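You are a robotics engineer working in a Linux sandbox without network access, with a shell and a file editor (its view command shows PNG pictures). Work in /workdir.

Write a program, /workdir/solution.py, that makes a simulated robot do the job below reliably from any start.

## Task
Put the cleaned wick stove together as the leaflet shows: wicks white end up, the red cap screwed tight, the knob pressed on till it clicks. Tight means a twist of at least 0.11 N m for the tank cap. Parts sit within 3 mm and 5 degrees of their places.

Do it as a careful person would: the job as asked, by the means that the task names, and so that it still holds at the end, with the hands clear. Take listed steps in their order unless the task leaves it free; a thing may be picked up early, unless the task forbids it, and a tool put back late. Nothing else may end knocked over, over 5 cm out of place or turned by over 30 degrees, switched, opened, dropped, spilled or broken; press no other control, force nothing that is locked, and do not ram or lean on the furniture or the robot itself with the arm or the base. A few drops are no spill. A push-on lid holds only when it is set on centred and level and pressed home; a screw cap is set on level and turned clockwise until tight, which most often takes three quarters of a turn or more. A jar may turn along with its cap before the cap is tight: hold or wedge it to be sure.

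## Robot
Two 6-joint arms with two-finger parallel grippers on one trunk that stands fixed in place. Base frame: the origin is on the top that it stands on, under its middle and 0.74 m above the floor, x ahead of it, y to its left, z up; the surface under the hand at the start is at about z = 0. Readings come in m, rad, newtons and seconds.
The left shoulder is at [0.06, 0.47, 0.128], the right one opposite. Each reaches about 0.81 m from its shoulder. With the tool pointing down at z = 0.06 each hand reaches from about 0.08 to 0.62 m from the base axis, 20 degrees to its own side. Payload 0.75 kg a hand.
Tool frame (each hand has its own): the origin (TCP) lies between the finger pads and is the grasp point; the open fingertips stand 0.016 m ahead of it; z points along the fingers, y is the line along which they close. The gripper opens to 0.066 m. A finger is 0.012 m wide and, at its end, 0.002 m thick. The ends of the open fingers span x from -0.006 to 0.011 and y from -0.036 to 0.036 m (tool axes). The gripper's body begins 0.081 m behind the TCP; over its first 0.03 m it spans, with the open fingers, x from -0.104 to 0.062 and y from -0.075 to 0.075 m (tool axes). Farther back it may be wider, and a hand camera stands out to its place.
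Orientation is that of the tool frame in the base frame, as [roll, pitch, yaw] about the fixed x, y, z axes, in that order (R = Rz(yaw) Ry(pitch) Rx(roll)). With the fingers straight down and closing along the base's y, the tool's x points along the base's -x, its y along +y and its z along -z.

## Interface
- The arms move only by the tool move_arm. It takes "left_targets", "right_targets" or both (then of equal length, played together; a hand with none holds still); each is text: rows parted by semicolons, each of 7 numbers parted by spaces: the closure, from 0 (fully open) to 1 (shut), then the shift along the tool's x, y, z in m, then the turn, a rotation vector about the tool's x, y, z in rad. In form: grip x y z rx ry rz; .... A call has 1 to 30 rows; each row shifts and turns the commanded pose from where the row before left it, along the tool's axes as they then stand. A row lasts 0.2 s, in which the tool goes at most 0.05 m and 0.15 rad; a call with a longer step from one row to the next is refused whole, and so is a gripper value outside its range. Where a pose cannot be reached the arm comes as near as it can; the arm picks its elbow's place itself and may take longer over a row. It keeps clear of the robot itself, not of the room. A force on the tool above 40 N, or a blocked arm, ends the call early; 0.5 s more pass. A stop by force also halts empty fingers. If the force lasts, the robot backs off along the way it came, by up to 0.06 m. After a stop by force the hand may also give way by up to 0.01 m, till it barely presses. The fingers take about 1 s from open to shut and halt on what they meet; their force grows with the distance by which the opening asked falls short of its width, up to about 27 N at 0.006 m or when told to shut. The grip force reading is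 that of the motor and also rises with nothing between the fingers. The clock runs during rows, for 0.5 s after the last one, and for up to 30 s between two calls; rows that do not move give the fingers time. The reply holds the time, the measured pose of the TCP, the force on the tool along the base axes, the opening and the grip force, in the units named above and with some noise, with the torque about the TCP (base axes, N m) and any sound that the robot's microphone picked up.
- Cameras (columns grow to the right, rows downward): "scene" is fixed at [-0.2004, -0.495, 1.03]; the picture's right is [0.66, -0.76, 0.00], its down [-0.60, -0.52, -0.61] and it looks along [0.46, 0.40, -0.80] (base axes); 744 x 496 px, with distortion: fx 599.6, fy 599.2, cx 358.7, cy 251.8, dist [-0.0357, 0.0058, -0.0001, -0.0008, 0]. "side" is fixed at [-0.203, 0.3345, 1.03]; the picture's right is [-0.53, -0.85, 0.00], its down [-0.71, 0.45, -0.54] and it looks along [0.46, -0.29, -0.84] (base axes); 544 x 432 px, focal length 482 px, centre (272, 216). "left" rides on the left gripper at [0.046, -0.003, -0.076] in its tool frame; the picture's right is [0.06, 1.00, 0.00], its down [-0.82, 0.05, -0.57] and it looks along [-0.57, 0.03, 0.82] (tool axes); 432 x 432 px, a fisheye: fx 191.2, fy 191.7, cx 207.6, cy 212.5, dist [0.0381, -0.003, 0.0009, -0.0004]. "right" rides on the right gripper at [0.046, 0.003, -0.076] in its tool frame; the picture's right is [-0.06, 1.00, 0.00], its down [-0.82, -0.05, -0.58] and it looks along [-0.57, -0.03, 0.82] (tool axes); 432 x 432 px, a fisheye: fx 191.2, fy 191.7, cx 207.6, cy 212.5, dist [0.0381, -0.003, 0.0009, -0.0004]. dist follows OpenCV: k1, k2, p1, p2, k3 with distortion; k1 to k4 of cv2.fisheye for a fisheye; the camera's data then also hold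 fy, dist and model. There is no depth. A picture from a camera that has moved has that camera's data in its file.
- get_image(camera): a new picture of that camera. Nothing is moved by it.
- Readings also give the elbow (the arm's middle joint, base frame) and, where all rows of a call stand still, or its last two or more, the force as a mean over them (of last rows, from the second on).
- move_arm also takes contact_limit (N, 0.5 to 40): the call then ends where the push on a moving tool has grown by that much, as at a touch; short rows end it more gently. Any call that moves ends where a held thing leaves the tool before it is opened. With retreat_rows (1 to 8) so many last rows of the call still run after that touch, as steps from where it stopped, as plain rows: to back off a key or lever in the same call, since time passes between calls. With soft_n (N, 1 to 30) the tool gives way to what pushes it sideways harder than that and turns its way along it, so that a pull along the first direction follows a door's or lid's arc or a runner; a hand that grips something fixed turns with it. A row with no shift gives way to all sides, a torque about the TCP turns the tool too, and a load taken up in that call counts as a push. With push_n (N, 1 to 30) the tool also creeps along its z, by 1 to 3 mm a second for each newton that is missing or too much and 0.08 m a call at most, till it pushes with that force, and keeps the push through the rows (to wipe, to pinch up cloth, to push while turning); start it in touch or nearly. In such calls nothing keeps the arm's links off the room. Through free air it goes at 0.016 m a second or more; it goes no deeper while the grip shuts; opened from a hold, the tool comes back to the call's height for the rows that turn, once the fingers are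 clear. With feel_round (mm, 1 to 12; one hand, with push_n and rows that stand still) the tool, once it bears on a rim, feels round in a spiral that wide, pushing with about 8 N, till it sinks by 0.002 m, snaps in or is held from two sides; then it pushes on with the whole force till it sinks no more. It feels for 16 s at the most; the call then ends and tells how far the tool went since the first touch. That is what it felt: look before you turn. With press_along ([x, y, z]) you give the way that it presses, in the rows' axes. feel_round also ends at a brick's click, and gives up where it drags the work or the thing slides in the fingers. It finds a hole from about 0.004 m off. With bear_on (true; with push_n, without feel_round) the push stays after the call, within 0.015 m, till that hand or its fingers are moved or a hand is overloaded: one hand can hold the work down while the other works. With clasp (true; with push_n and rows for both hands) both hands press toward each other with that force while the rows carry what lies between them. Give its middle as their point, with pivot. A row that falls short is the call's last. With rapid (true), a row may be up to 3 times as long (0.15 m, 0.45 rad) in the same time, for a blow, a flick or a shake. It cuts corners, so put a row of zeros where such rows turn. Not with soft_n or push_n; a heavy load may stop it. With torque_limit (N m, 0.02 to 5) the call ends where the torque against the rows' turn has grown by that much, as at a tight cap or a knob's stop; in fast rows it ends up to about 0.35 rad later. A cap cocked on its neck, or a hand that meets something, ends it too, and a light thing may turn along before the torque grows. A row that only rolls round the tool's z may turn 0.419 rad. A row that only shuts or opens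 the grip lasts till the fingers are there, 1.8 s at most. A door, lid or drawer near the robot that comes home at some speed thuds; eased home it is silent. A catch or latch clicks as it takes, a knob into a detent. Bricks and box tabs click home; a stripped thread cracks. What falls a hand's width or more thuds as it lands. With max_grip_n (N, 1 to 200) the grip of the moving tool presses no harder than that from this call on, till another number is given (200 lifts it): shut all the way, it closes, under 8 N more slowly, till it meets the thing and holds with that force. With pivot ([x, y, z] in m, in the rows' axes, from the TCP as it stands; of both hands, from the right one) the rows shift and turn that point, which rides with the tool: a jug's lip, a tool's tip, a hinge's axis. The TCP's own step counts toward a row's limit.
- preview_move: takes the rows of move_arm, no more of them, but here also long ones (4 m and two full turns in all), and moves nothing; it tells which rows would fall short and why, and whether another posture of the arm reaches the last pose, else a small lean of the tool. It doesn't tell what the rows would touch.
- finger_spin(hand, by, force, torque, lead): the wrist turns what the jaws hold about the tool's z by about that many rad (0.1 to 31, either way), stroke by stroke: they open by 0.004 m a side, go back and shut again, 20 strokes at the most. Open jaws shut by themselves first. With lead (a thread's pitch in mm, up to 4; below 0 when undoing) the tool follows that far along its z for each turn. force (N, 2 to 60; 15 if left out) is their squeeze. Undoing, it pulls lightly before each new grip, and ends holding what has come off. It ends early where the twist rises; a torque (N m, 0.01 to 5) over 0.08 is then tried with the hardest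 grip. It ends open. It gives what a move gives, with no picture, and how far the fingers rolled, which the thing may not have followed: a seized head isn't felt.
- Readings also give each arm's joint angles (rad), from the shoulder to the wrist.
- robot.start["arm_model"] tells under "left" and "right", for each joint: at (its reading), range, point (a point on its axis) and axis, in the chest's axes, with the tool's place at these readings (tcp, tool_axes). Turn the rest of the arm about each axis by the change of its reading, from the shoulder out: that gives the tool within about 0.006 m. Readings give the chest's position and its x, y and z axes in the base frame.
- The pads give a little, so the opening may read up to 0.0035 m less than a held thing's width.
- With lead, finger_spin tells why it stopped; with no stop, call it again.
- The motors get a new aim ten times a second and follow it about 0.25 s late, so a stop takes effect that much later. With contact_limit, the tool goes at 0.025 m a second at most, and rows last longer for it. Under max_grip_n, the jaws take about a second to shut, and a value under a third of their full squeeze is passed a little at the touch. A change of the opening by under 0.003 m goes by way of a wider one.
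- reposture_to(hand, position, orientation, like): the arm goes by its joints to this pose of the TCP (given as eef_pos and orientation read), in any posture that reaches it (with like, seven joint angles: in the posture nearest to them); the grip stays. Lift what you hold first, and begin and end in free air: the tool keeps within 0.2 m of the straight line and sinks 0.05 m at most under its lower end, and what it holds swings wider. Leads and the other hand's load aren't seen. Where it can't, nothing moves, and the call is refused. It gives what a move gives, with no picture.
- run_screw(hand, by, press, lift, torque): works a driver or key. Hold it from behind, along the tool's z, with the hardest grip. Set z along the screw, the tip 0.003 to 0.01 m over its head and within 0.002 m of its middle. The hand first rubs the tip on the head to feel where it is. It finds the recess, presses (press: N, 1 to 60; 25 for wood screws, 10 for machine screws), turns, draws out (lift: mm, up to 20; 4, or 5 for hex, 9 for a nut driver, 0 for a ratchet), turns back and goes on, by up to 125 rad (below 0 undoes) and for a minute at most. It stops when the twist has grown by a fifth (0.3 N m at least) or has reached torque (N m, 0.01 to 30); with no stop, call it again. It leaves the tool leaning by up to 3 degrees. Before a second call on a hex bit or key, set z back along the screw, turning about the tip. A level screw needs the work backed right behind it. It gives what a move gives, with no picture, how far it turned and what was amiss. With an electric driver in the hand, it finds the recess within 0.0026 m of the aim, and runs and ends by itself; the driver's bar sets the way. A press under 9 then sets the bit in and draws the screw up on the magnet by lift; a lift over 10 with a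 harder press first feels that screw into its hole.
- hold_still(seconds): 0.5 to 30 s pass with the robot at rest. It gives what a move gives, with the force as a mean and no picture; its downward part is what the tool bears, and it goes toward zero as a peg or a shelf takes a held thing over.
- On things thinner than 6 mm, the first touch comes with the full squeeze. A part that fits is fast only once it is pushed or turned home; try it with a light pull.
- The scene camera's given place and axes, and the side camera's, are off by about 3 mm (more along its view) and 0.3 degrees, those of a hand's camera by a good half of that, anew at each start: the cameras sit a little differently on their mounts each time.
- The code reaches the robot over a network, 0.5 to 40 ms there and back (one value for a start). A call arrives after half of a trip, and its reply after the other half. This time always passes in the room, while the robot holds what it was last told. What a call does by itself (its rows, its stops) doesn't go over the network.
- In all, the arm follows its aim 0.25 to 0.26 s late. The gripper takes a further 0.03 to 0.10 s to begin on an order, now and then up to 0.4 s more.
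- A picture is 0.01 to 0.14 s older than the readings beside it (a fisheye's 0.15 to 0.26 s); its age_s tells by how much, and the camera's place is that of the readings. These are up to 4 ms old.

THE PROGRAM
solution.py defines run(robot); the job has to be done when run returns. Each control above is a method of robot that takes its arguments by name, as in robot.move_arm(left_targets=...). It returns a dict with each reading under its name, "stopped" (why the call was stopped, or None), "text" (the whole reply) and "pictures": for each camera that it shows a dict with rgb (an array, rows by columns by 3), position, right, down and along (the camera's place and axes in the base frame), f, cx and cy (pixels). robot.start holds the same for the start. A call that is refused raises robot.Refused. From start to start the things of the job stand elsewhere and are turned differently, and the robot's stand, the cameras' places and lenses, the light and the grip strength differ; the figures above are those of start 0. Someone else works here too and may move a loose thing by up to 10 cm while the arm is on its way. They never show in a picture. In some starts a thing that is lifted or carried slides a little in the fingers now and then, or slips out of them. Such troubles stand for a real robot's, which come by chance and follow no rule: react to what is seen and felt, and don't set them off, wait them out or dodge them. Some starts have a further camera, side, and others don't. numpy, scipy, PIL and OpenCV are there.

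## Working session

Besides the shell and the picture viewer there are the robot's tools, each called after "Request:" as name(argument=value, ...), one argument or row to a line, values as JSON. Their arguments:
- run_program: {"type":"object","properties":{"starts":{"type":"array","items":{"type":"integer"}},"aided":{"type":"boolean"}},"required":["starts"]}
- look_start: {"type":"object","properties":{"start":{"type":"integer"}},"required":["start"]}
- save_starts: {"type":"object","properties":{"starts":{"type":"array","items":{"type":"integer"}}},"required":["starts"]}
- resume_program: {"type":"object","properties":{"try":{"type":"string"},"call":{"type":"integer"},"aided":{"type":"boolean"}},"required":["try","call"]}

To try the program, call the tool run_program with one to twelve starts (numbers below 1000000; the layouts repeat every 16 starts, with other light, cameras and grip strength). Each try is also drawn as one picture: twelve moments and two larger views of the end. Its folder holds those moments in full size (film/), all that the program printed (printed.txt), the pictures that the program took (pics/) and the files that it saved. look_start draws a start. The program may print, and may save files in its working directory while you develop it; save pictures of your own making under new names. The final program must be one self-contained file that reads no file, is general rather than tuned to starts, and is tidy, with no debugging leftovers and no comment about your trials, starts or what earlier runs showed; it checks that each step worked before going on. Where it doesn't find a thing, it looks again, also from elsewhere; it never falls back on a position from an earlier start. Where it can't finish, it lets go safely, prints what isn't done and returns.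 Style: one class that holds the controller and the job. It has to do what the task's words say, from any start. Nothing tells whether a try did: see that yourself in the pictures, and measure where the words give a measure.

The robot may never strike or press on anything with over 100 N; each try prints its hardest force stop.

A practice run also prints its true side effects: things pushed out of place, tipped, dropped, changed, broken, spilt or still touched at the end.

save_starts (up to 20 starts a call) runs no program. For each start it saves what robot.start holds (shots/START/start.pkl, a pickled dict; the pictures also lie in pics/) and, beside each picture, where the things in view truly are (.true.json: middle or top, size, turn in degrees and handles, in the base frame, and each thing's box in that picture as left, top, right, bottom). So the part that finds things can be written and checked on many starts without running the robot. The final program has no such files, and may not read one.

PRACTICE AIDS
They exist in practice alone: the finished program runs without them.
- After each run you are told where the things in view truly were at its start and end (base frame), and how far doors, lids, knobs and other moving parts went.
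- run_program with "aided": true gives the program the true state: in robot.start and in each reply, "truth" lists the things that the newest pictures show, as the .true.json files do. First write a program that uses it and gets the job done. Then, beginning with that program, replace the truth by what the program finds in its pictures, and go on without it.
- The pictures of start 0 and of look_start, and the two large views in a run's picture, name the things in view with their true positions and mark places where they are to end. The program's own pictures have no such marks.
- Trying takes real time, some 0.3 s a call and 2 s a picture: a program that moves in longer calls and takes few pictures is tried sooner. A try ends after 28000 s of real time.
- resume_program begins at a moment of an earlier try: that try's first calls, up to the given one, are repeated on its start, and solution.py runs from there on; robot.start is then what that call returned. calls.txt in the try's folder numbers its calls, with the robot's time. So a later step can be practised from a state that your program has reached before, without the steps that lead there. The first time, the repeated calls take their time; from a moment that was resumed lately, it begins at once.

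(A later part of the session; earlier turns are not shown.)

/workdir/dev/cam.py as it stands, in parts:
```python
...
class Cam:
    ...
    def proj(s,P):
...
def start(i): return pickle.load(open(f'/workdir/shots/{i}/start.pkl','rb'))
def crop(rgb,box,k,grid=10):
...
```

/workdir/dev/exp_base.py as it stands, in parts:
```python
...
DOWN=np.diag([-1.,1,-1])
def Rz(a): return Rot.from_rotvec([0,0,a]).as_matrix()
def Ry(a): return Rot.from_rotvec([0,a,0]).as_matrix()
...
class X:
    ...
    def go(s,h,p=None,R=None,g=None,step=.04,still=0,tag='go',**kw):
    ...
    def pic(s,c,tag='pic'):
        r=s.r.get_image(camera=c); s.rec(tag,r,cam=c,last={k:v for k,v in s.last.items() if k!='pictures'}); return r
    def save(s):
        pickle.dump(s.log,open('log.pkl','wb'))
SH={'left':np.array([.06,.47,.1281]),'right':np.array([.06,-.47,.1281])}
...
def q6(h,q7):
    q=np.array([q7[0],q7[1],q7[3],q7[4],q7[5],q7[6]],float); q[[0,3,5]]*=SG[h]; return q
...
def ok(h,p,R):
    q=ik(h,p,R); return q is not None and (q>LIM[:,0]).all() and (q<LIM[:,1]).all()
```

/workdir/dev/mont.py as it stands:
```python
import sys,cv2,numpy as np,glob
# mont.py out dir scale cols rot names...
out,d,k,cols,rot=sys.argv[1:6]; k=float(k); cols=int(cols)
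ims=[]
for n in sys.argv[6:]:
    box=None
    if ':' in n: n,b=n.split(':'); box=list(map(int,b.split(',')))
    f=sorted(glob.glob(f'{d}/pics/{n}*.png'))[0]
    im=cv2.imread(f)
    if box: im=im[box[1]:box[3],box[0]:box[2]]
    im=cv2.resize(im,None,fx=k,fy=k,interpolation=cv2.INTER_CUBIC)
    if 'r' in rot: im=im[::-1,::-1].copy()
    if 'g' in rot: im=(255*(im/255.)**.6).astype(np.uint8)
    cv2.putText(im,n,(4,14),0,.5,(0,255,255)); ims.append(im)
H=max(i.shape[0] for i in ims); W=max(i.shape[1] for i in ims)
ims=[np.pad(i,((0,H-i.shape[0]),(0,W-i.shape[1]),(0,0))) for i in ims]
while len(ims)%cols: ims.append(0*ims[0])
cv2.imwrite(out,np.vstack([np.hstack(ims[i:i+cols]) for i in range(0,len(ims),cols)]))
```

View /workdir/v/a.png

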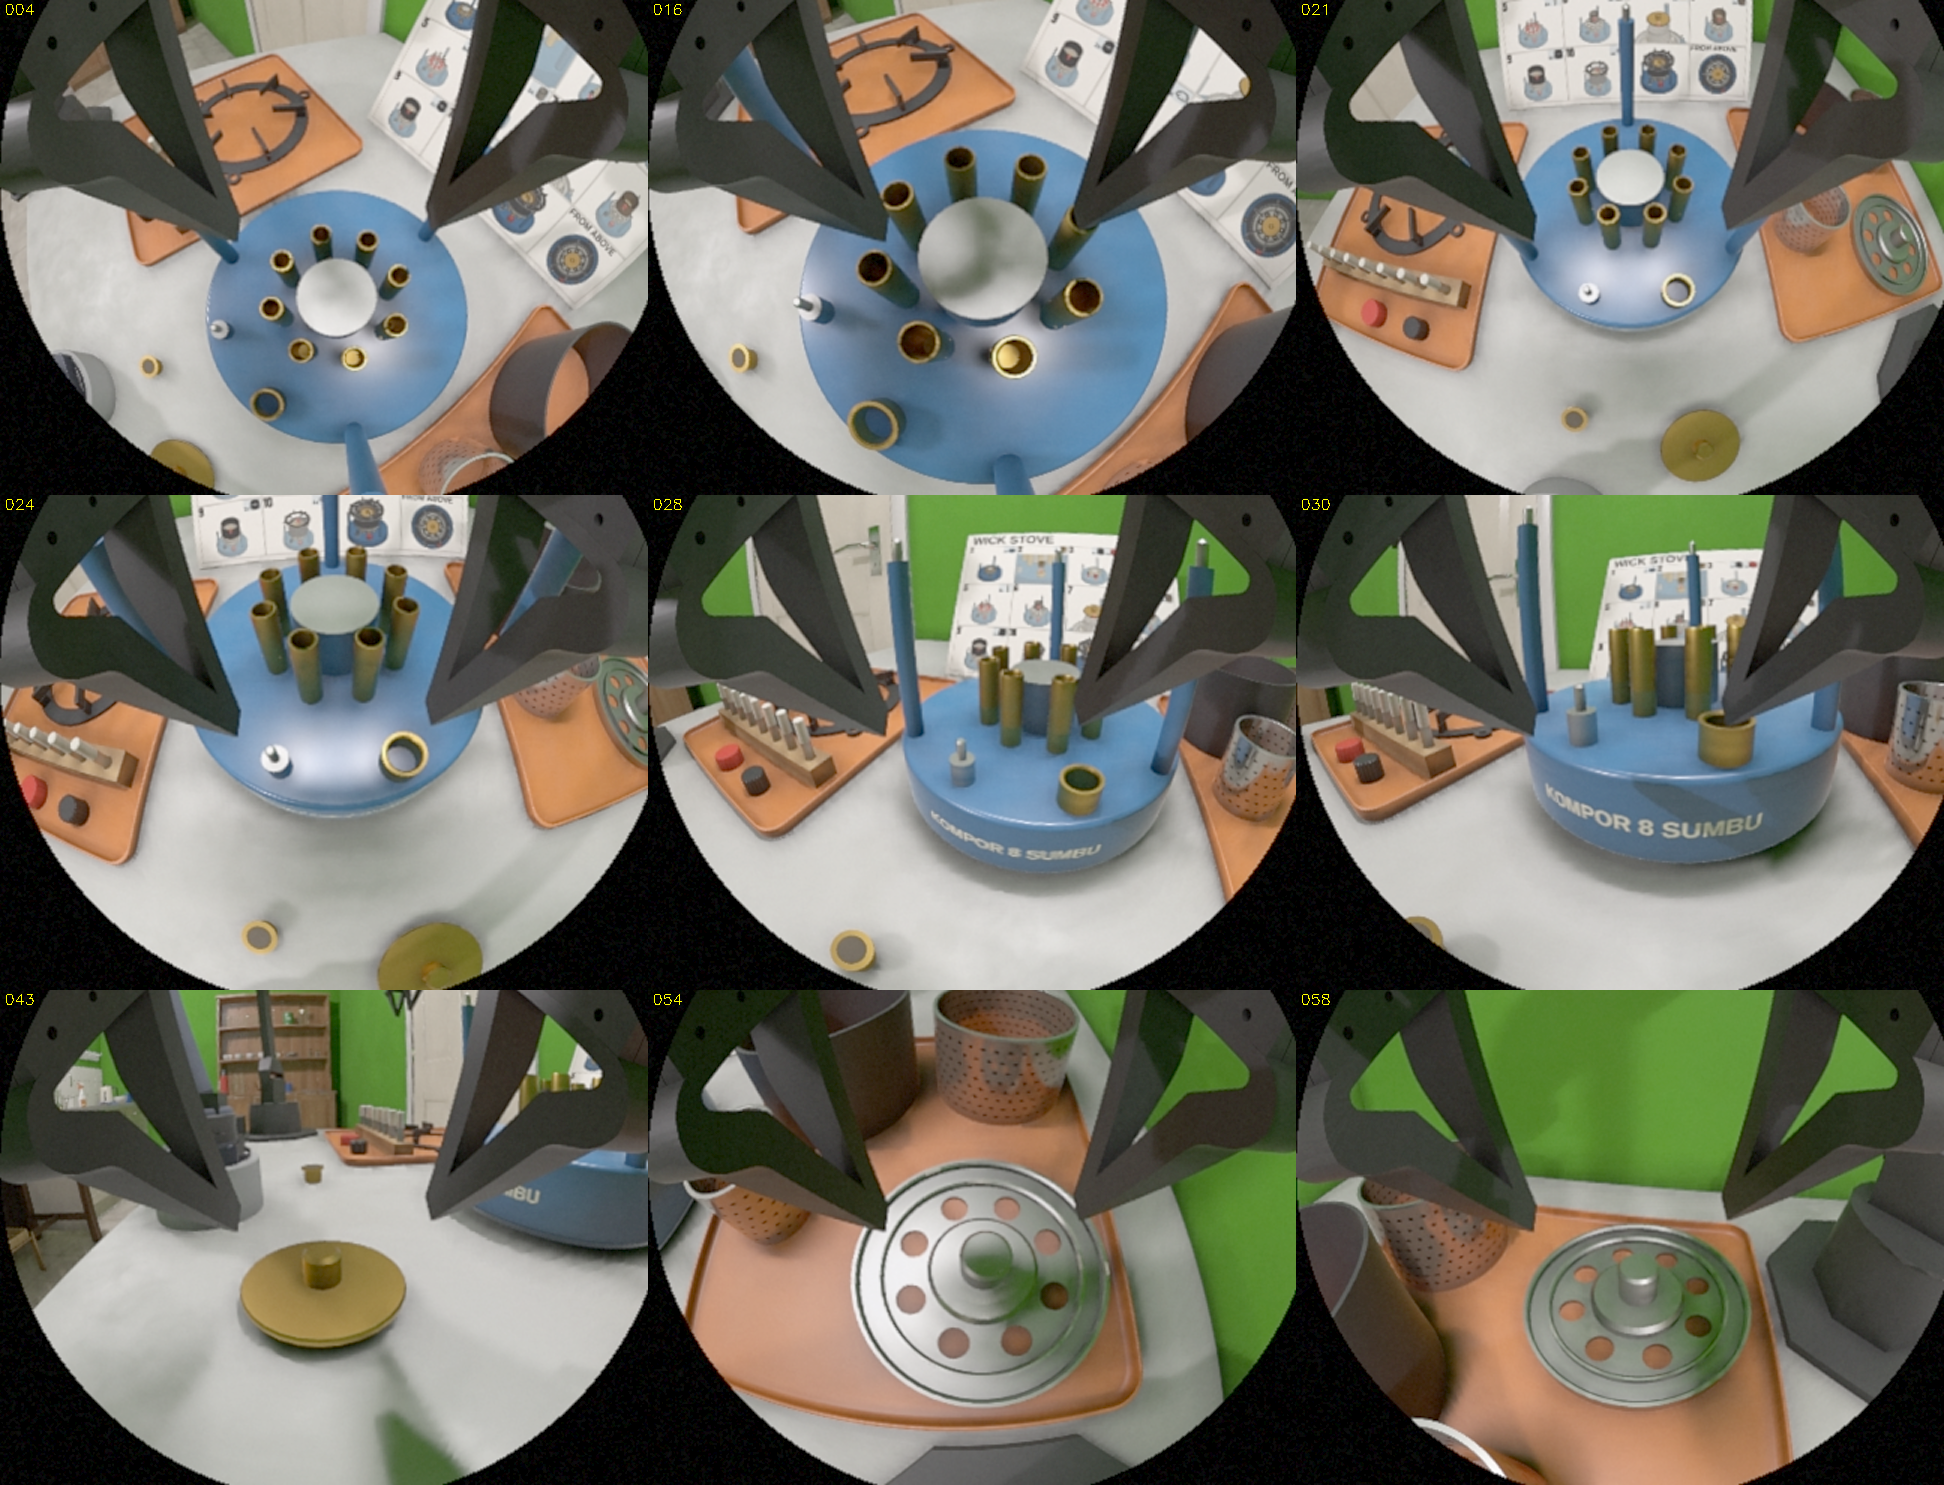

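View /workdir/v/b.png

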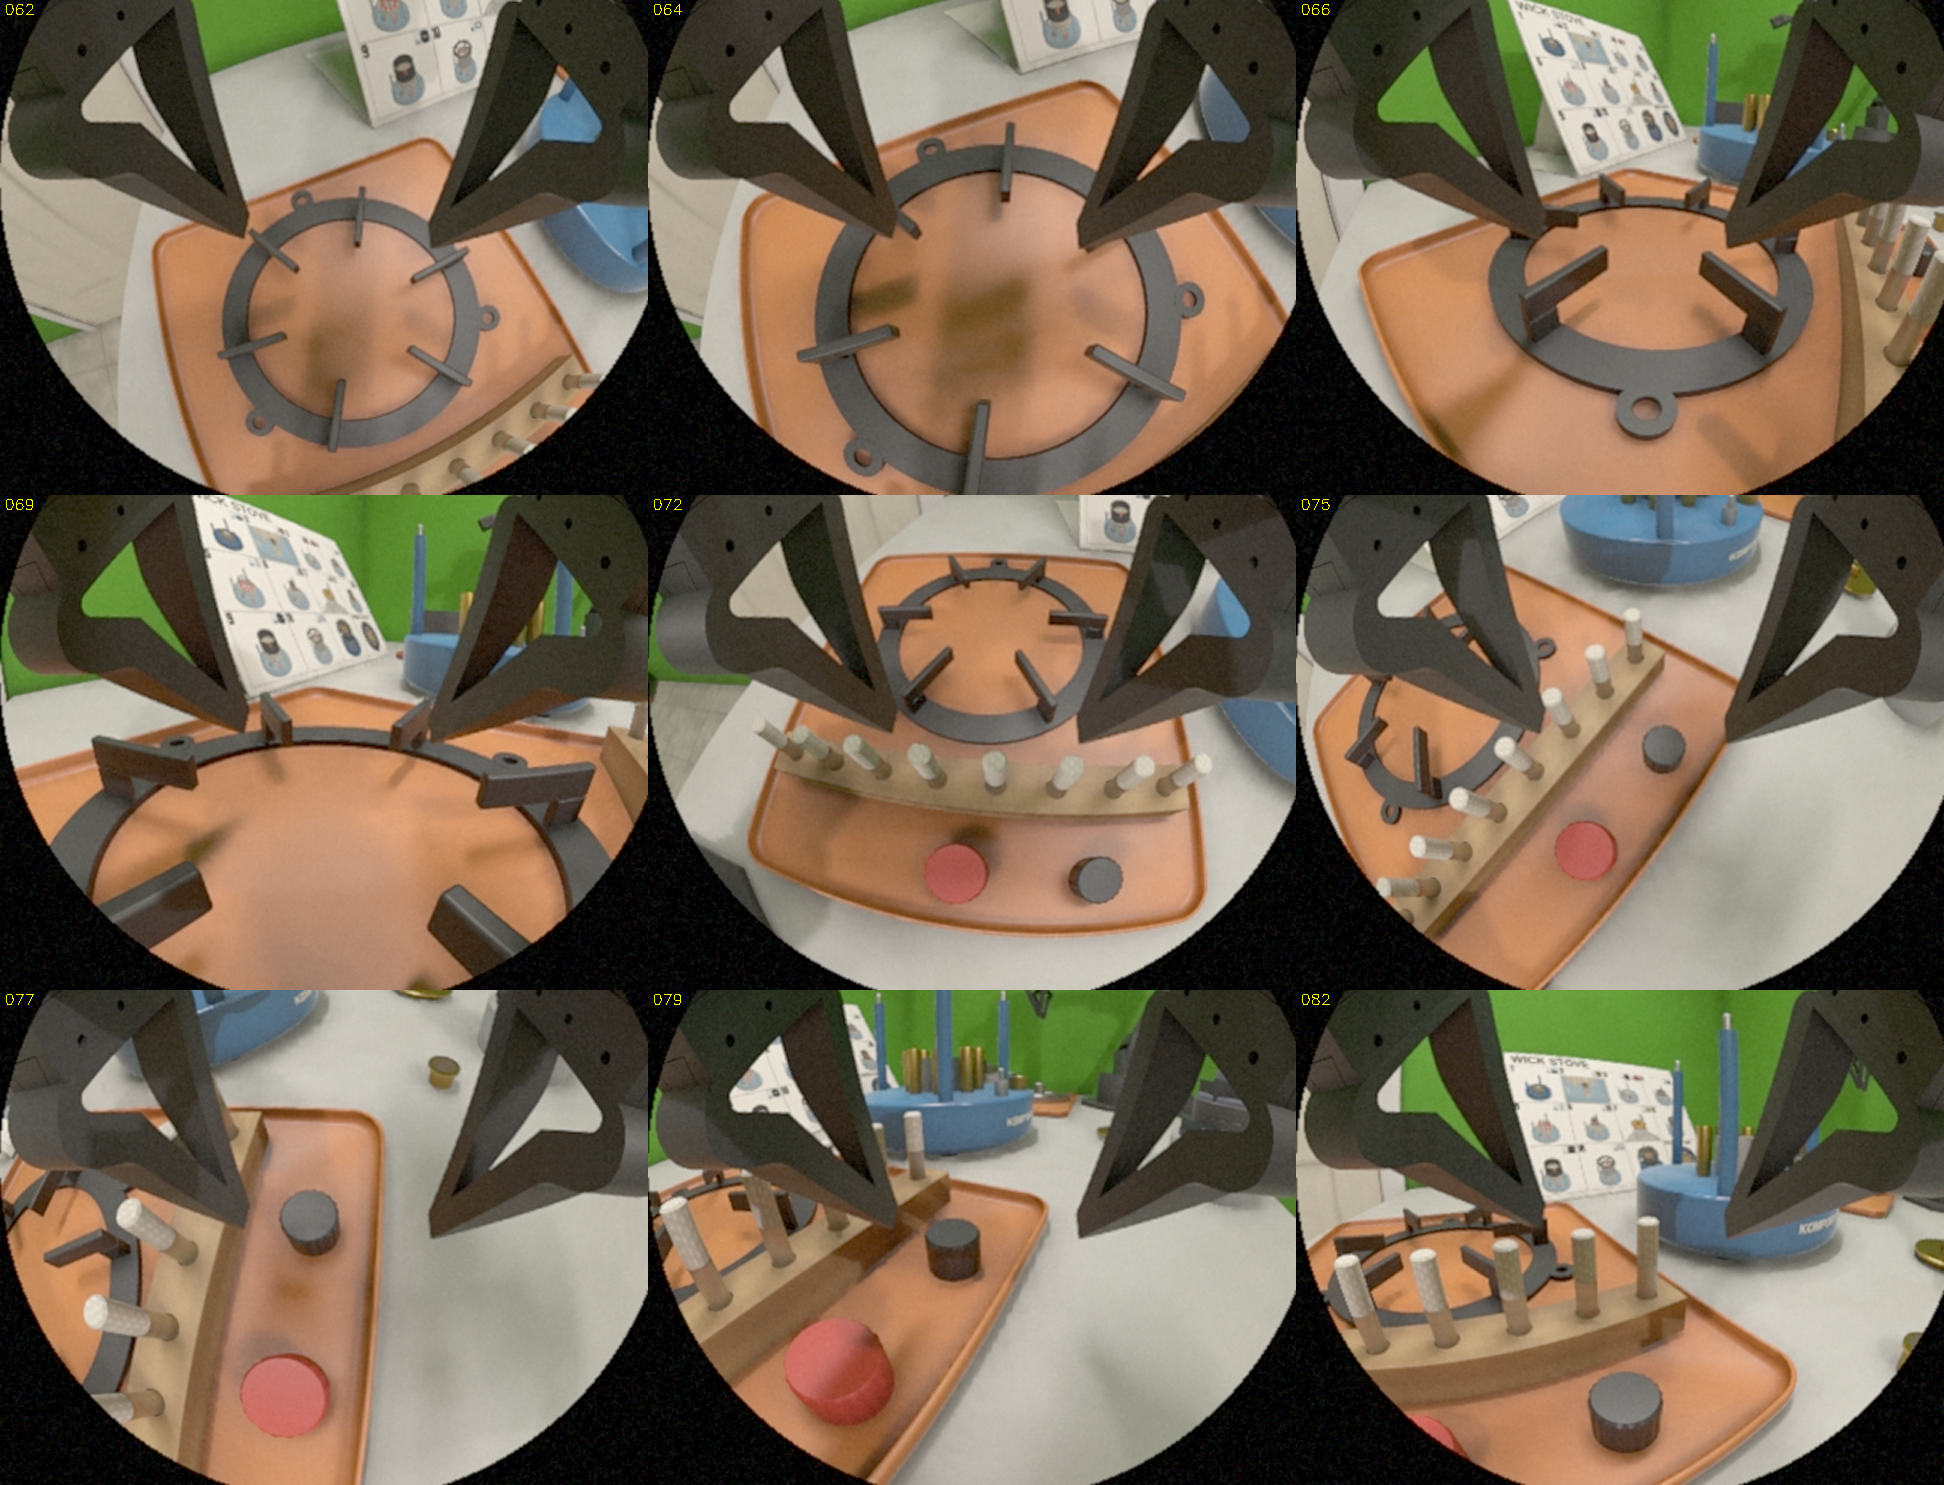

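```bash
cd /workdir; cat > dev/lg.py <<'E'
import sys,glob,os; sys.path.insert(0,'/workdir/dev')
from exp_base import *
from cam import *
np.set_printoptions(suppress=True,linewidth=200,precision=2)
def pics(run):
    d=glob.glob(f'/workdir/runs/{run}*')[0]
    L=pickle.load(open(d+'/log.pkl','rb'))
    names=[os.path.basename(f)[:3] for f in sorted(glob.glob(d+'/pics/*.png')) if not os.path.basename(f).startswith('000')]
    E=[e for e in L if 'cam' in e]
    out={}
    for n,e in zip(names,E):
        c=Cam(e['r']['pictures'][e['cam']]); c.name=e['cam']; c.e=e; c.tag=e['tag']
        if e['cam'] in SH:
            h=e['cam']; c.tp=np.array(e['last'][h+'_eef_pos']); c.tR=Rot.from_euler('xyz',e['last'][h+'_orientation']).as_matrix(); c.q=q6(h,e['last'][h+'_joint angles']); c.w=e['last'][h+'_gripper_width']
        out[n]=c
    return out
import copy
def moved(c,d):
    k=copy.copy(c); k.p=c.p+d[:3]; k.R=Rot.from_rotvec(d[3:]).as_matrix()@c.R; return k
E
cat > dev/ba0.py <<'E'
from lg import *
from scipy.optimize import least_squares
P=pics('004')
O={'004':((0,0),dict(t1=(320,235),t0=(367,240),t7=(398,275),t6=(396,325),t5=(353,358),t4=(301,350),t3=(270,307),t2=(282,260),c=(336,296),f=(267,404),s=(213,327),b0=(425,237),b1=(232,256),b2=(353,430))),
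'016':((648,0),dict(t0=(1030,170),t1=(960,159),t2=(897,195),t3=(874,268),t4=(917,342),t5=(1014,357),t6=(1083,297),c=(982,258),f=(874,425),s=(797,303))),
'024':((0,495),dict(t0=(308,553),t1=(272,575),t2=(263,609),t3=(302,638),t4=(370,636),t5=(406,605),t6=(394,572),t7=(357,552),c=(335,603),f=(404,754),s=(270,753))),
'028':((648,495),dict(p0=(1057,546),p1=(896,539),h1=(898,563),b1=(913,733),p2=(1202,540),h2=(1201,569),b2=(1162,768),f=(1081,778),s=(961,740),k=(962,758),sb=(962,779),c=(1043,670),t3=(1011,674),t4=(1063,679))),
'030':((1296,495),dict(p0=(1692,542),p1=(1527,508),h1=(1527,524),f=(1727,721),s=(1580,686),k=(1581,711),sb=(1582,741),b2=(1823,724))),
'021':((1296,0),dict(p0=(1626,5),b0=(1627,122),c=(1630,176),f=(1678,290),s=(1586,292),t3=(1608,213),t4=(1655,212),t5=(1683,185),t2=(1578,187)))}
def pol(r,a,z): return np.array([.335+r*np.cos(np.radians(a)),-.075+r*np.sin(np.radians(a)),z])
names='rt zt zc rf af zf rs as zs zk zb rp zh'.split(); g0=np.array([.05,.125,.115,.1,200,.085,.1,160,.095,.08,.065,.115,.2])
def pt(n,g):
    rt,zt,zc,rf,af,zf,rs,a_s,zs,zk,zb,rp,zh=g
    if n[0]=='t': return pol(rt,22.5+45*int(n[1]),zt)
    if n=='c': return pol(0,0,zc)
    if n=='f': return pol(rf,af,zf)
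    if n in('s','k','sb'): return pol(rs,a_s,dict(s=zs,k=zk,sb=zb)[n])
    return pol(rp,120*int(n[1]),dict(b=zb,h=zh,p=.216)[n[0]])
def res(x):
    r=[]
    for i,(k,((X0,Y0),D)) in enumerate(O.items()):
        d=x[13+6*i:19+6*i]; c=moved(P[k],d)
        for n,(X,Y) in D.items(): r+=list(c.proj(pt(n,x[:13]))-[431.5-(X-X0+.5)/1.5,329.5-(Y-Y0+.5)/1.5])
        r+=list(d[:3]/.006)+list(d[3:]/.1)
    return np.array(r)
s=least_squares(res,np.r_[g0,np.zeros(36)])
print(dict(zip(names,np.round(s.x[:13],4).tolist())),np.std(s.fun))
for i,k in enumerate(O):
    d=s.x[13+6*i:19+6*i]; c=P[k]; print(k,d[:3]*1e3,np.degrees(d[3:]),'tcp',(d[:3]+np.cross(d[3:],c.tp-c.p))*1e3,c.q)
np.save('/workdir/dev/ba0.npy',s.x)
E
cd dev; python3 ba0.py
```

```text
{'rt': 0.0482, 'zt': 0.1192, 'zc': 0.1058, 'rf': 0.1042, 'af': 201.1479, 'zf': 0.077, 'rs': 0.1057, 'as': 159.2624, 'zs': 0.0919, 'zk': 0.0784, 'zb': 0.0611, 'rp': 0.1145, 'zh': 0.1997} 0.5004993028856097
004 [ 1.19 -1.52 -0.82] [ 0.65 -0.28  1.93] tcp [ 0.37  0.32 -0.28] [0.96 0.52 0.73 0.   1.9  0.01]
016 [ 1.39 -0.73 -2.31] [ 0.78 -0.46  1.86] tcp [ 0.85  1.25 -1.6 ] [ 0.96  0.45  1.16 -0.    1.54  0.  ]
024 [-2.02 -0.89 -3.85] [ 0.38 -0.72  1.7 ] tcp [-0.99  1.   -3.28] [ 1.16  0.26  1.44 -0.    1.44  1.16]
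028 [-0.07 -0.48 -0.51] [-0.31  0.18  1.48] tcp [-0.81  1.35 -0.89] [ 1.54  0.06  1.86 -0.65  1.08  1.46]
030 [-0.16  0.49 -1.61] [-0.67  0.24  1.33] tcp [-0.88  2.17 -2.27] [ 1.58  0.11  2.08 -1.    0.92  1.86]
021 [ 0.63 -0.23 -2.05] [ 0.27 -0.02  1.55] tcp [ 0.75  1.39 -2.05] [ 1.16  0.27  1.15 -0.    1.73  1.16]
```

```bash
cd /workdir; cat dev/exp_base.py > solution.py; cat >> solution.py <<'E'
def run(robot):
    x=X(robot)
    def view(h,p,yaw,tilt,tag,g=None):
        R=Rz(np.radians(yaw))@Ry(-np.radians(tilt))@DOWN
        if not ok(h,p,R): print('NO',p,yaw,tilt); return
        x.go(h,p,R,still=2,g=g)
        if tag: x.pic(h,tag)
    x.show=lambda *a:None
    try:
        view('right',[.3,-.2,.28],55,0,None)
        view('right',[.335,-.075,.26],55,0,'tank')
        view('right',[.335,-.075,.25],0,0,'tank')
        view('right',[.335,-.075,.25],140,0,'tank')
        view('right',[.335,-.075,.25],55,0,None)
        view('right',[.335,-.075,.17],55,0,'tank')
        view('right',[.335,-.075,.25],55,0,None)
        view('right',[.23,-.075,.25],0,0,'tank')
        view('right',[.22,-.075,.16],0,0,'tank')
        view('right',[.18,-.075,.16],20,25,'tank')
        view('right',[.18,-.2,.2],40,0,'tank')
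        view('right',[.26,-.25,.2],70,20,'tank')
        view('right',[.33,-.30,.2],90,0,'tank')
        view('right',[.271,-.459,.22],70,0,'tank')
        view('right',[.43,-.35,.22],100,0,'tank')
        view('right',[.36,-.42,.18],0,0,'sleeves')
        view('right',[.26,-.46,.10],0,0,'ring')
        view('right',[.26,-.46,.25],0,0,None)
        view('left',[.40,.246,.22],-90,0,'tank')
        view('left',[.40,.246,.12],-30,0,'stand')
        view('left',[.28,.246,.15],-30,25,'stand')
        view('left',[.28,.15,.22],-75,0,'tank')
        view('left',[.32,.02,.26],-75,25,'tank')
        view('left',[.33,-.04,.25],-50,35,'tank')
        view('left',[.22,.02,.25],-45,10,'tank')
        view('left',[.20,-.02,.17],-20,0,'tank')
        view('left',[.20,.1,.2],-60,0,'tank')
        view('left',[.22,.25,.25],-60,0,'tank'); x.pic('scene')
        if abs(robot.start['left_eef_pos'][0]-.3581)<.001:
            for g in (0,.4,.7,1):
                x.g['left']=x.g['right']=g
                view('left',[.15,.10,.15],-90,0,None); x.go('left',still=5); x.pic('left','finger')
                view('right',[.15,-.22,.15],90,0,None); x.go('right',still=5); x.pic('right','finger')
            x.g['left']=0; x.g['right']=.45
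            view('left',[.18,.10,.2],-90,50,None)
            for yaw in (90,0,-90):
                view('right',[.16,-.07,.14],yaw,0,None); x.pic('left','grip')
            view('left',[.18,.2,.2],-90,30,None)
            view('right',[.16,-.07,.25],90,0,None)
            view('right',[.16,-.0,.28],90,60,None); view('left',[.16,.10,.14],-90,50,None); x.pic('left','grip')
    finally: x.save()
E
python3 - <<'E'
import sys; sys.path.insert(0,'dev')
from lg import *
for i in range(0,16,3):
    s=start(i)
    for h in ('left','right'):
        c=Cam(s['pictures'][h]); p=np.array(s[h+'_eef_pos']); R=Rot.from_euler('xyz',s[h+'_orientation']).as_matrix()
        print(i,h,R.T@(c.p-p)*1e3,np.degrees(Rot.from_matrix(R.T@c.R).as_rotvec()),c.f,c.c,c.d*100)
E
```

```text
0 left [ 45.83  -2.66 -76.97] [-28.09 -26.42  83.73] [191.2 191.7] [207.6 212.5] [ 3.81 -0.3   0.09 -0.04]
0 right [ 46.37   2.96 -76.44] [-26.89 -28.58  90.25] [191.2 191.7] [207.6 212.5] [ 3.81 -0.3   0.09 -0.04]
3 left [ 46.47  -2.57 -76.75] [-28.24 -26.43  83.7 ] [191.2 191.7] [207.6 212.5] [ 3.81 -0.3   0.09 -0.04]
3 right [ 46.62   2.8  -76.36] [-27.03 -28.56  90.27] [191.2 191.7] [207.6 212.5] [ 3.81 -0.3   0.09 -0.04]
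6 left [ 46.77  -2.58 -76.96] [-28.17 -26.53  83.49] [191.2 191.7] [207.6 212.5] [ 3.81 -0.3   0.09 -0.04]
6 right [ 46.42   2.77 -76.43] [-26.94 -28.54  90.17] [191.2 191.7] [207.6 212.5] [ 3.81 -0.3   0.09 -0.04]
9 left [ 46.42  -3.22 -76.86] [-28.08 -26.42  83.64] [191.2 191.7] [207.6 212.5] [ 3.81 -0.3   0.09 -0.04]
9 right [ 46.57   3.01 -76.36] [-26.88 -28.51  90.26] [191.2 191.7] [207.6 212.5] [ 3.81 -0.3   0.09 -0.04]
12 left [ 46.96  -2.56 -76.75] [-28.03 -26.45  83.62] [191.2 191.7] [207.6 212.5] [ 3.81 -0.3   0.09 -0.04]
12 right [ 46.47   3.12 -76.16] [-26.77 -28.59  90.19] [191.2 191.7] [207.6 212.5] [ 3.81 -0.3   0.09 -0.04]
15 left [ 46.12  -2.09 -76.97] [-28.05 -26.55  83.63] [191.2 191.7] [207.6 212.5] [ 3.81 -0.3   0.09 -0.04]
15 right [ 46.42   2.47 -76.52] [-26.84 -28.52  90.22] [191.2 191.7] [207.6 212.5] [ 3.81 -0.3   0.09 -0.04]
```

Request:
run_program(
  starts=[0,1,2,3,4,5,6,7],
)

```text
start 0: the program ran to its end; ended at 111 s after 89 calls; force stops 0; side effects: none; picture: runs/005_start0/film.png
truly, at the start (base frame, m): fuel strainer middle [0.12, -0.015, 0.009], turned 96.0 degrees; burner ring middle [0.271, -0.459, 0.024], turned -90.0 degrees; stove wick middle [0.258, 0.378, 0.038], turned -94.0 degrees; stove wick middle [0.255, 0.344, 0.038], turned -94.0 degrees; stove wick middle [0.253, 0.309, 0.038], turned -94.0 degrees; stove wick middle [0.251, 0.274, 0.038], turned -94.0 degrees; stove wick middle [0.248, 0.239, 0.038], turned -94.0 degrees; stove wick middle [0.246, 0.204, 0.038], turned -94.0 degrees; stove wick middle [0.244, 0.169, 0.038], turned -94.0 degrees; stove wick middle [0.242, 0.134, 0.038], turned -94.0 degrees; inner sleeve middle [0.319, -0.295, 0.039], turned -90.0 degrees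; middle sleeve middle [0.458, -0.481, 0.047], turned -90.0 degrees; outer sleeve middle [0.447, -0.325, 0.054], turned -90.0 degrees; flame spreader middle [0.083, -0.135, 0.014], turned -34.0 degrees; pot stand middle [0.399, 0.246, 0.02], turned -94.0 degrees; tank cap middle [0.197, 0.26, 0.013], turned -94.0 degrees
truly, at the end (base frame, m): fuel strainer middle [0.12, -0.015, 0.009], turned 96.0 degrees; burner ring middle [0.271, -0.459, 0.024], turned -90.0 degrees; stove wick middle [0.258, 0.378, 0.038], turned -94.0 degrees; stove wick middle [0.255, 0.344, 0.038], turned -94.0 degrees; stove wick middle [0.253, 0.309, 0.038], turned -94.0 degrees; stove wick middle [0.251, 0.274, 0.038], turned -94.0 degrees; stove wick middle [0.248, 0.239, 0.038], turned -94.0 degrees; stove wick middle [0.246, 0.204, 0.038], turned -94.0 degrees; stove wick middle [0.244, 0.169, 0.038], turned -94.0 degrees; stove wick middle [0.242, 0.134, 0.038], turned -94.0 degrees; inner sleeve middle [0.319, -0.295, 0.039], turned -90.0 degrees; middle sleeve middle [0.458, -0.481, 0.047], turned -90.0 degrees; outer sleeve middle [0.447, -0.325, 0.054], turned -90.0 degrees; flame spreader middle [0.083, -0.135, 0.014], turned -34.0 degrees; pot stand middle [0.399, 0.246, 0.02], turned -94.0 degrees; tank cap middle [0.197, 0.26, 0.013], turned -94.0 degrees

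start 1: the program ran to its end; ended at 59 s after 53 calls; force stops 0; side effects: none; picture: runs/005_start1/film.png
truly, at the start (base frame, m): fuel strainer middle [0.222, 0.455, 0.009], turned 112.0 degrees; burner ring middle [0.236, -0.471, 0.024], turned -88.0 degrees; stove wick middle [0.263, 0.367, 0.038], turned -90.0 degrees; stove wick middle [0.263, 0.332, 0.038], turned -90.0 degrees; stove wick middle [0.263, 0.297, 0.038], turned -90.0 degrees; stove wick middle [0.263, 0.262, 0.038], turned -90.0 degrees; stove wick middle [0.263, 0.227, 0.038], turned -90.0 degrees; stove wick middle [0.263, 0.192, 0.038], turned -90.0 degrees; stove wick middle [0.263, 0.157, 0.038], turned -90.0 degrees; stove wick middle [0.263, 0.122, 0.038], turned -90.0 degrees; inner sleeve middle [0.134, -0.161, 0.035], turned 99.0 degrees; middle sleeve middle [0.424, -0.488, 0.047], turned -88.0 degrees; outer sleeve middle [0.408, -0.332, 0.054], turned -88.0 degrees; flame spreader middle [0.188, -0.308, 0.018], turned -88.0 degrees; pot stand middle [0.413, 0.245, 0.02], turned -90.0 degrees; tank cap middle [0.222, 0.247, 0.013], turned -18.0 degrees
truly, at the end (base frame, m): fuel strainer middle [0.222, 0.455, 0.009], turned 112.0 degrees; burner ring middle [0.236, -0.471, 0.024], turned -88.0 degrees; stove wick middle [0.263, 0.367, 0.038], turned -90.0 degrees; stove wick middle [0.263, 0.332, 0.038], turned -90.0 degrees; stove wick middle [0.263, 0.297, 0.038], turned -90.0 degrees; stove wick middle [0.263, 0.262, 0.038], turned -90.0 degrees; stove wick middle [0.263, 0.227, 0.038], turned -90.0 degrees; stove wick middle [0.263, 0.192, 0.038], turned -90.0 degrees; stove wick middle [0.263, 0.157, 0.038], turned -90.0 degrees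; stove wick middle [0.263, 0.122, 0.038], turned -90.0 degrees; inner sleeve middle [0.134, -0.161, 0.035], turned 99.0 degrees; middle sleeve middle [0.424, -0.488, 0.047], turned -88.0 degrees; outer sleeve middle [0.408, -0.332, 0.054], turned -88.0 degrees; flame spreader middle [0.188, -0.308, 0.018], turned -88.0 degrees; pot stand middle [0.413, 0.245, 0.02], turned -90.0 degrees; tank cap middle [0.222, 0.247, 0.013], turned -18.0 degrees

start 2: the program ran to its end; ended at 61 s after 53 calls; force stops 0; side effects: none; picture: runs/005_start2/film.png
truly, at the start (base frame, m): fuel strainer middle [0.226, 0.37, 0.013], turned -164.0 degrees; burner ring middle [0.24, -0.475, 0.024], turned -87.0 degrees; stove wick middle [0.263, 0.368, 0.038], turned -90.0 degrees; stove wick middle [0.263, 0.333, 0.038], turned -90.0 degrees; stove wick middle [0.263, 0.298, 0.038], turned -90.0 degrees; stove wick middle [0.263, 0.263, 0.038], turned -90.0 degrees; stove wick middle [0.263, 0.228, 0.038], turned -90.0 degrees; stove wick middle [0.263, 0.193, 0.038], turned -90.0 degrees; stove wick middle [0.263, 0.158, 0.038], turned -90.0 degrees; stove wick middle [0.263, 0.123, 0.038], turned -90.0 degrees; inner sleeve middle [0.278, -0.309, 0.039], turned -87.0 degrees; middle sleeve middle [0.427, -0.487, 0.047], turned -87.0 degrees; outer sleeve middle [0.408, -0.331, 0.054], turned -87.0 degrees; flame spreader middle [0.12, -0.149, 0.014], turned 70.0 degrees; pot stand middle [0.413, 0.245, 0.02], turned -90.0 degrees; tank cap middle [0.21, 0.245, 0.013], turned -90.0 degrees
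truly, at the end (base frame, m): fuel strainer middle [0.226, 0.37, 0.013], turned -164.0 degrees; burner ring middle [0.24, -0.475, 0.024], turned -87.0 degrees; stove wick middle [0.263, 0.368, 0.038], turned -90.0 degrees; stove wick middle [0.263, 0.333, 0.038], turned -90.0 degrees; stove wick middle [0.263, 0.298, 0.038], turned -90.0 degrees; stove wick middle [0.263, 0.263, 0.038], turned -90.0 degrees; stove wick middle [0.263, 0.228, 0.038], turned -90.0 degrees; stove wick middle [0.263, 0.193, 0.038], turned -90.0 degrees; stove wick middle [0.263, 0.158, 0.038], turned -90.0 degrees; stove wick middle [0.263, 0.123, 0.038], turned -90.0 degrees; inner sleeve middle [0.278, -0.309, 0.039], turned -87.0 degrees; middle sleeve middle [0.427, -0.487, 0.047], turned -87.0 degrees; outer sleeve middle [0.408, -0.331, 0.054], turned -87.0 degrees; flame spreader middle [0.12, -0.149, 0.014], turned 70.0 degrees; pot stand middle [0.413, 0.245, 0.02], turned -90.0 degrees; tank cap middle [0.21, 0.245, 0.013], turned -90.0 degrees

start 3: the program ran to its end; ended at 60 s after 53 calls; force stops 0; side effects: none; picture: runs/005_start3/film.png
truly, at the start (base frame, m): fuel strainer middle [0.135, 0.236, 0.009], turned -169.0 degrees; burner ring middle [0.246, -0.493, 0.024], turned -94.0 degrees; stove wick middle [0.263, 0.367, 0.038], turned -90.0 degrees; stove wick middle [0.263, 0.332, 0.038], turned -90.0 degrees; stove wick middle [0.263, 0.297, 0.038], turned -90.0 degrees; stove wick middle [0.263, 0.262, 0.038], turned -90.0 degrees; stove wick middle [0.263, 0.227, 0.038], turned -90.0 degrees; stove wick middle [0.263, 0.192, 0.038], turned -90.0 degrees; stove wick middle [0.263, 0.157, 0.038], turned -90.0 degrees;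 stove wick middle [0.263, 0.122, 0.038], turned -90.0 degrees; inner sleeve middle [0.305, -0.333, 0.039], turned -94.0 degrees; middle sleeve middle [0.431, -0.528, 0.047], turned -94.0 degrees; outer sleeve middle [0.431, -0.372, 0.054], turned -94.0 degrees; flame spreader middle [0.137, -0.161, 0.014], turned -46.0 degrees; pot stand middle [0.413, 0.245, 0.02], turned -90.0 degrees; tank cap middle [0.21, 0.245, 0.013], turned -90.0 degrees
truly, at the end (base frame, m): fuel strainer middle [0.135, 0.236, 0.009], turned -169.0 degrees; burner ring middle [0.246, -0.493, 0.024], turned -94.0 degrees; stove wick middle [0.263, 0.367, 0.038], turned -90.0 degrees; stove wick middle [0.263, 0.332, 0.038], turned -90.0 degrees; stove wick middle [0.263, 0.297, 0.038], turned -90.0 degrees; stove wick middle [0.263, 0.262, 0.038], turned -90.0 degrees; stove wick middle [0.263, 0.227, 0.038], turned -90.0 degrees; stove wick middle [0.263, 0.192, 0.038], turned -90.0 degrees; stove wick middle [0.263, 0.157, 0.038], turned -90.0 degrees; stove wick middle [0.263, 0.122, 0.038], turned -90.0 degrees; inner sleeve middle [0.305, -0.333, 0.039], turned -94.0 degrees; middle sleeve middle [0.431, -0.528, 0.047], turned -94.0 degrees; outer sleeve middle [0.431, -0.372, 0.054], turned -94.0 degrees; flame spreader middle [0.137, -0.161, 0.014], turned -46.0 degrees; pot stand middle [0.413, 0.245, 0.02], turned -90.0 degrees; tank cap middle [0.21, 0.245, 0.013], turned -90.0 degrees

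start 4: the program ran to its end; ended at 59 s after 53 calls; force stops 0; side effects: none; picture: runs/005_start4/film.png
truly, at the start (base frame, m): fuel strainer middle [0.305, 0.418, 0.009], turned -130.0 degrees; burner ring middle [0.251, -0.485, 0.024], turned -94.0 degrees; stove wick middle [0.263, 0.367, 0.038], turned -90.0 degrees; stove wick middle [0.263, 0.332, 0.038], turned -90.0 degrees; stove wick middle [0.263, 0.297, 0.038], turned -90.0 degrees; stove wick middle [0.263, 0.262, 0.038], turned -90.0 degrees; stove wick middle [0.263, 0.227, 0.038], turned -90.0 degrees; stove wick middle [0.263, 0.192, 0.038], turned -90.0 degrees; stove wick middle [0.263, 0.157, 0.038], turned -90.0 degrees; stove wick middle [0.263, 0.122, 0.038], turned -90.0 degrees; inner sleeve middle [0.122, -0.088, 0.035], turned -165.0 degrees; middle sleeve middle [0.436, -0.521, 0.047], turned -94.0 degrees; outer sleeve middle [0.436, -0.364, 0.054], turned -94.0 degrees; flame spreader middle [0.219, -0.319, 0.018], turned -94.0 degrees; pot stand middle [0.413, 0.245, 0.02], turned -90.0 degrees; tank cap middle [0.21, 0.245, 0.013], turned -90.0 degrees
truly, at the end (base frame, m): fuel strainer middle [0.305, 0.418, 0.009], turned -130.0 degrees; burner ring middle [0.251, -0.485, 0.024], turned -94.0 degrees; stove wick middle [0.263, 0.367, 0.038], turned -90.0 degrees; stove wick middle [0.263, 0.332, 0.038], turned -90.0 degrees; stove wick middle [0.263, 0.297, 0.038], turned -90.0 degrees; stove wick middle [0.263, 0.262, 0.038], turned -90.0 degrees; stove wick middle [0.263, 0.227, 0.038], turned -90.0 degrees; stove wick middle [0.263, 0.192, 0.038], turned -90.0 degrees; stove wick middle [0.263, 0.157, 0.038], turned -90.0 degrees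; stove wick middle [0.263, 0.122, 0.038], turned -90.0 degrees; inner sleeve middle [0.122, -0.088, 0.035], turned -165.0 degrees; middle sleeve middle [0.436, -0.521, 0.047], turned -94.0 degrees; outer sleeve middle [0.436, -0.364, 0.054], turned -94.0 degrees; flame spreader middle [0.219, -0.319, 0.018], turned -94.0 degrees; pot stand middle [0.413, 0.245, 0.02], turned -90.0 degrees; tank cap middle [0.21, 0.245, 0.013], turned -90.0 degrees

start 5: the program ran to its end; ended at 60 s after 53 calls; force stops 0; side effects: none; picture: runs/005_start5/film.png
truly, at the start (base frame, m): fuel strainer middle [0.31, 0.454, 0.009], turned -127.0 degrees; burner ring middle [0.271, -0.459, 0.024], turned -90.0 degrees; stove wick middle [0.263, 0.367, 0.038], turned -90.0 degrees; stove wick middle [0.263, 0.332, 0.038], turned -90.0 degrees; stove wick middle [0.263, 0.297, 0.038], turned -90.0 degrees; stove wick middle [0.263, 0.262, 0.038], turned -90.0 degrees; stove wick middle [0.263, 0.227, 0.038], turned -90.0 degrees; stove wick middle [0.263, 0.192, 0.038], turned -90.0 degrees; stove wick middle [0.263, 0.157, 0.038], turned -90.0 degrees; stove wick middle [0.263, 0.122, 0.038], turned -90.0 degrees; inner sleeve middle [0.135, -0.03, 0.035], turned 135.0 degrees; middle sleeve middle [0.458, -0.481, 0.047], turned -90.0 degrees; outer sleeve middle [0.447, -0.325, 0.054], turned -90.0 degrees; flame spreader middle [0.128, -0.208, 0.014], turned 163.0 degrees; pot stand middle [0.413, 0.245, 0.02], turned -90.0 degrees; tank cap middle [0.21, 0.245, 0.013], turned -90.0 degrees
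truly, at the end (base frame, m): fuel strainer middle [0.31, 0.454, 0.009], turned -127.0 degrees; burner ring middle [0.271, -0.459, 0.024], turned -90.0 degrees; stove wick middle [0.263, 0.367, 0.038], turned -90.0 degrees; stove wick middle [0.263, 0.332, 0.038], turned -90.0 degrees; stove wick middle [0.263, 0.297, 0.038], turned -90.0 degrees; stove wick middle [0.263, 0.262, 0.038], turned -90.0 degrees; stove wick middle [0.263, 0.227, 0.038], turned -90.0 degrees; stove wick middle [0.263, 0.192, 0.038], turned -90.0 degrees; stove wick middle [0.263, 0.157, 0.038], turned -90.0 degrees; stove wick middle [0.263, 0.122, 0.038], turned -90.0 degrees; inner sleeve middle [0.135, -0.03, 0.035], turned 135.0 degrees; middle sleeve middle [0.458, -0.481, 0.047], turned -90.0 degrees; outer sleeve middle [0.447, -0.325, 0.054], turned -90.0 degrees; flame spreader middle [0.128, -0.208, 0.014], turned 163.0 degrees; pot stand middle [0.413, 0.245, 0.02], turned -90.0 degrees; tank cap middle [0.21, 0.245, 0.013], turned -90.0 degrees

start 6: the program ran to its end; ended at 59 s after 53 calls; force stops 0; side effects: none; picture: runs/005_start6/film.png
truly, at the start (base frame, m): fuel strainer middle [0.304, 0.458, 0.009], turned -61.0 degrees; burner ring middle [0.223, -0.452, 0.024], turned -95.0 degrees; stove wick middle [0.233, 0.355, 0.038], turned -84.0 degrees; stove wick middle [0.236, 0.321, 0.038], turned -84.0 degrees; stove wick middle [0.239, 0.286, 0.038], turned -84.0 degrees; stove wick middle [0.243, 0.251, 0.038], turned -84.0 degrees; stove wick middle [0.246, 0.216, 0.038], turned -84.0 degrees; stove wick middle [0.25, 0.181, 0.038], turned -84.0 degrees; stove wick middle [0.253, 0.146, 0.038], turned -84.0 degrees;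 stove wick middle [0.256, 0.112, 0.038], turned -84.0 degrees; inner sleeve middle [0.12, -0.081, 0.035], turned 119.0 degrees; middle sleeve middle [0.408, -0.49, 0.047], turned -95.0 degrees; outer sleeve middle [0.409, -0.333, 0.054], turned -95.0 degrees; flame spreader middle [0.192, -0.285, 0.018], turned -95.0 degrees; pot stand middle [0.394, 0.248, 0.02], turned -84.0 degrees; tank cap middle [0.192, 0.228, 0.013], turned -84.0 degrees
truly, at the end (base frame, m): fuel strainer middle [0.304, 0.458, 0.009], turned -61.0 degrees; burner ring middle [0.223, -0.452, 0.024], turned -95.0 degrees; stove wick middle [0.233, 0.355, 0.038], turned -84.0 degrees; stove wick middle [0.236, 0.321, 0.038], turned -84.0 degrees; stove wick middle [0.239, 0.286, 0.038], turned -84.0 degrees; stove wick middle [0.243, 0.251, 0.038], turned -84.0 degrees; stove wick middle [0.246, 0.216, 0.038], turned -84.0 degrees; stove wick middle [0.25, 0.181, 0.038], turned -84.0 degrees; stove wick middle [0.253, 0.146, 0.038], turned -84.0 degrees; stove wick middle [0.256, 0.112, 0.038], turned -84.0 degrees; inner sleeve middle [0.12, -0.081, 0.035], turned 119.0 degrees; middle sleeve middle [0.408, -0.49, 0.047], turned -95.0 degrees; outer sleeve middle [0.409, -0.333, 0.054], turned -95.0 degrees; flame spreader middle [0.192, -0.285, 0.018], turned -95.0 degrees; pot stand middle [0.394, 0.248, 0.02], turned -84.0 degrees; tank cap middle [0.192, 0.228, 0.013], turned -84.0 degrees

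start 7: the program ran to its end; ended at 59 s after 53 calls; force stops 0; side effects: none; picture: runs/005_start7/film.png
truly, at the start (base frame, m): fuel strainer middle [0.36, 0.111, 0.013], turned 178.0 degrees; burner ring middle [0.247, -0.466, 0.024], turned 7.0 degrees; stove wick middle [0.244, 0.364, 0.038], turned -87.0 degrees; stove wick middle [0.246, 0.329, 0.038], turned -87.0 degrees; stove wick middle [0.248, 0.294, 0.038], turned -87.0 degrees; stove wick middle [0.25, 0.259, 0.038], turned -87.0 degrees; stove wick middle [0.252, 0.224, 0.038], turned -87.0 degrees; stove wick middle [0.253, 0.189, 0.038], turned -87.0 degrees; stove wick middle [0.255, 0.154, 0.038], turned -87.0 degrees; stove wick middle [0.257, 0.12, 0.038], turned -87.0 degrees; inner sleeve middle [0.106, -0.196, 0.035], turned 86.0 degrees; middle sleeve middle [0.439, -0.502, 0.047], turned -89.0 degrees; outer sleeve middle [0.426, -0.346, 0.054], turned -89.0 degrees; flame spreader middle [0.11, -0.085, 0.014], turned 7.0 degrees; pot stand middle [0.4, 0.25, 0.02], turned -87.0 degrees; tank cap middle [0.198, 0.239, 0.013], turned -87.0 degrees
truly, at the end (base frame, m): fuel strainer middle [0.36, 0.111, 0.013], turned 178.0 degrees; burner ring middle [0.247, -0.466, 0.024], turned 7.0 degrees; stove wick middle [0.244, 0.364, 0.038], turned -87.0 degrees; stove wick middle [0.246, 0.329, 0.038], turned -87.0 degrees; stove wick middle [0.248, 0.294, 0.038], turned -87.0 degrees; stove wick middle [0.25, 0.259, 0.038], turned -87.0 degrees; stove wick middle [0.252, 0.224, 0.038], turned -87.0 degrees; stove wick middle [0.253, 0.189, 0.038], turned -87.0 degrees; stove wick middle [0.255, 0.154, 0.038], turned -87.0 degrees; stove wick middle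 [0.257, 0.12, 0.038], turned -87.0 degrees; inner sleeve middle [0.106, -0.196, 0.035], turned 86.0 degrees; middle sleeve middle [0.439, -0.502, 0.047], turned -89.0 degrees; outer sleeve middle [0.426, -0.346, 0.054], turned -89.0 degrees; flame spreader middle [0.11, -0.085, 0.014], turned 7.0 degrees; pot stand middle [0.4, 0.25, 0.02], turned -87.0 degrees; tank cap middle [0.198, 0.239, 0.013], turned -87.0 degrees
```

```bash
cd /workdir
cd dev; python3 - <<'E'
from lg import *
rows=[]
for h in('left','right'):
    row=[]
    for i in range(8):
        P=pics(f'005_start{i}')
        A=np.array([c.rgb for c in P.values() if c.name==h and c.tag not in('finger','grip')]).astype(float)
        m=A.mean(0).astype(np.uint8)
        row.append(np.vstack([crop(m,(125,160,165,200),5),crop(m,(255,160,295,200),5)]))
    rows.append(np.hstack(row))
cv2.imwrite('../v/a.png',np.vstack(rows))
print([(k,c.tag,c.name) for k,c in pics('005_start0').items() if c.tag in('finger','grip')])
E
```

```text
[('066', 'finger', 'left'), ('070', 'finger', 'right'), ('074', 'finger', 'left'), ('077', 'finger', 'right'), ('081', 'finger', 'left'), ('084', 'finger', 'right'), ('088', 'finger', 'left'), ('091', 'finger', 'right'), ('095', 'grip', 'left'), ('098', 'grip', 'left'), ('100', 'grip', 'left'), ('106', 'grip', 'left')]
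```

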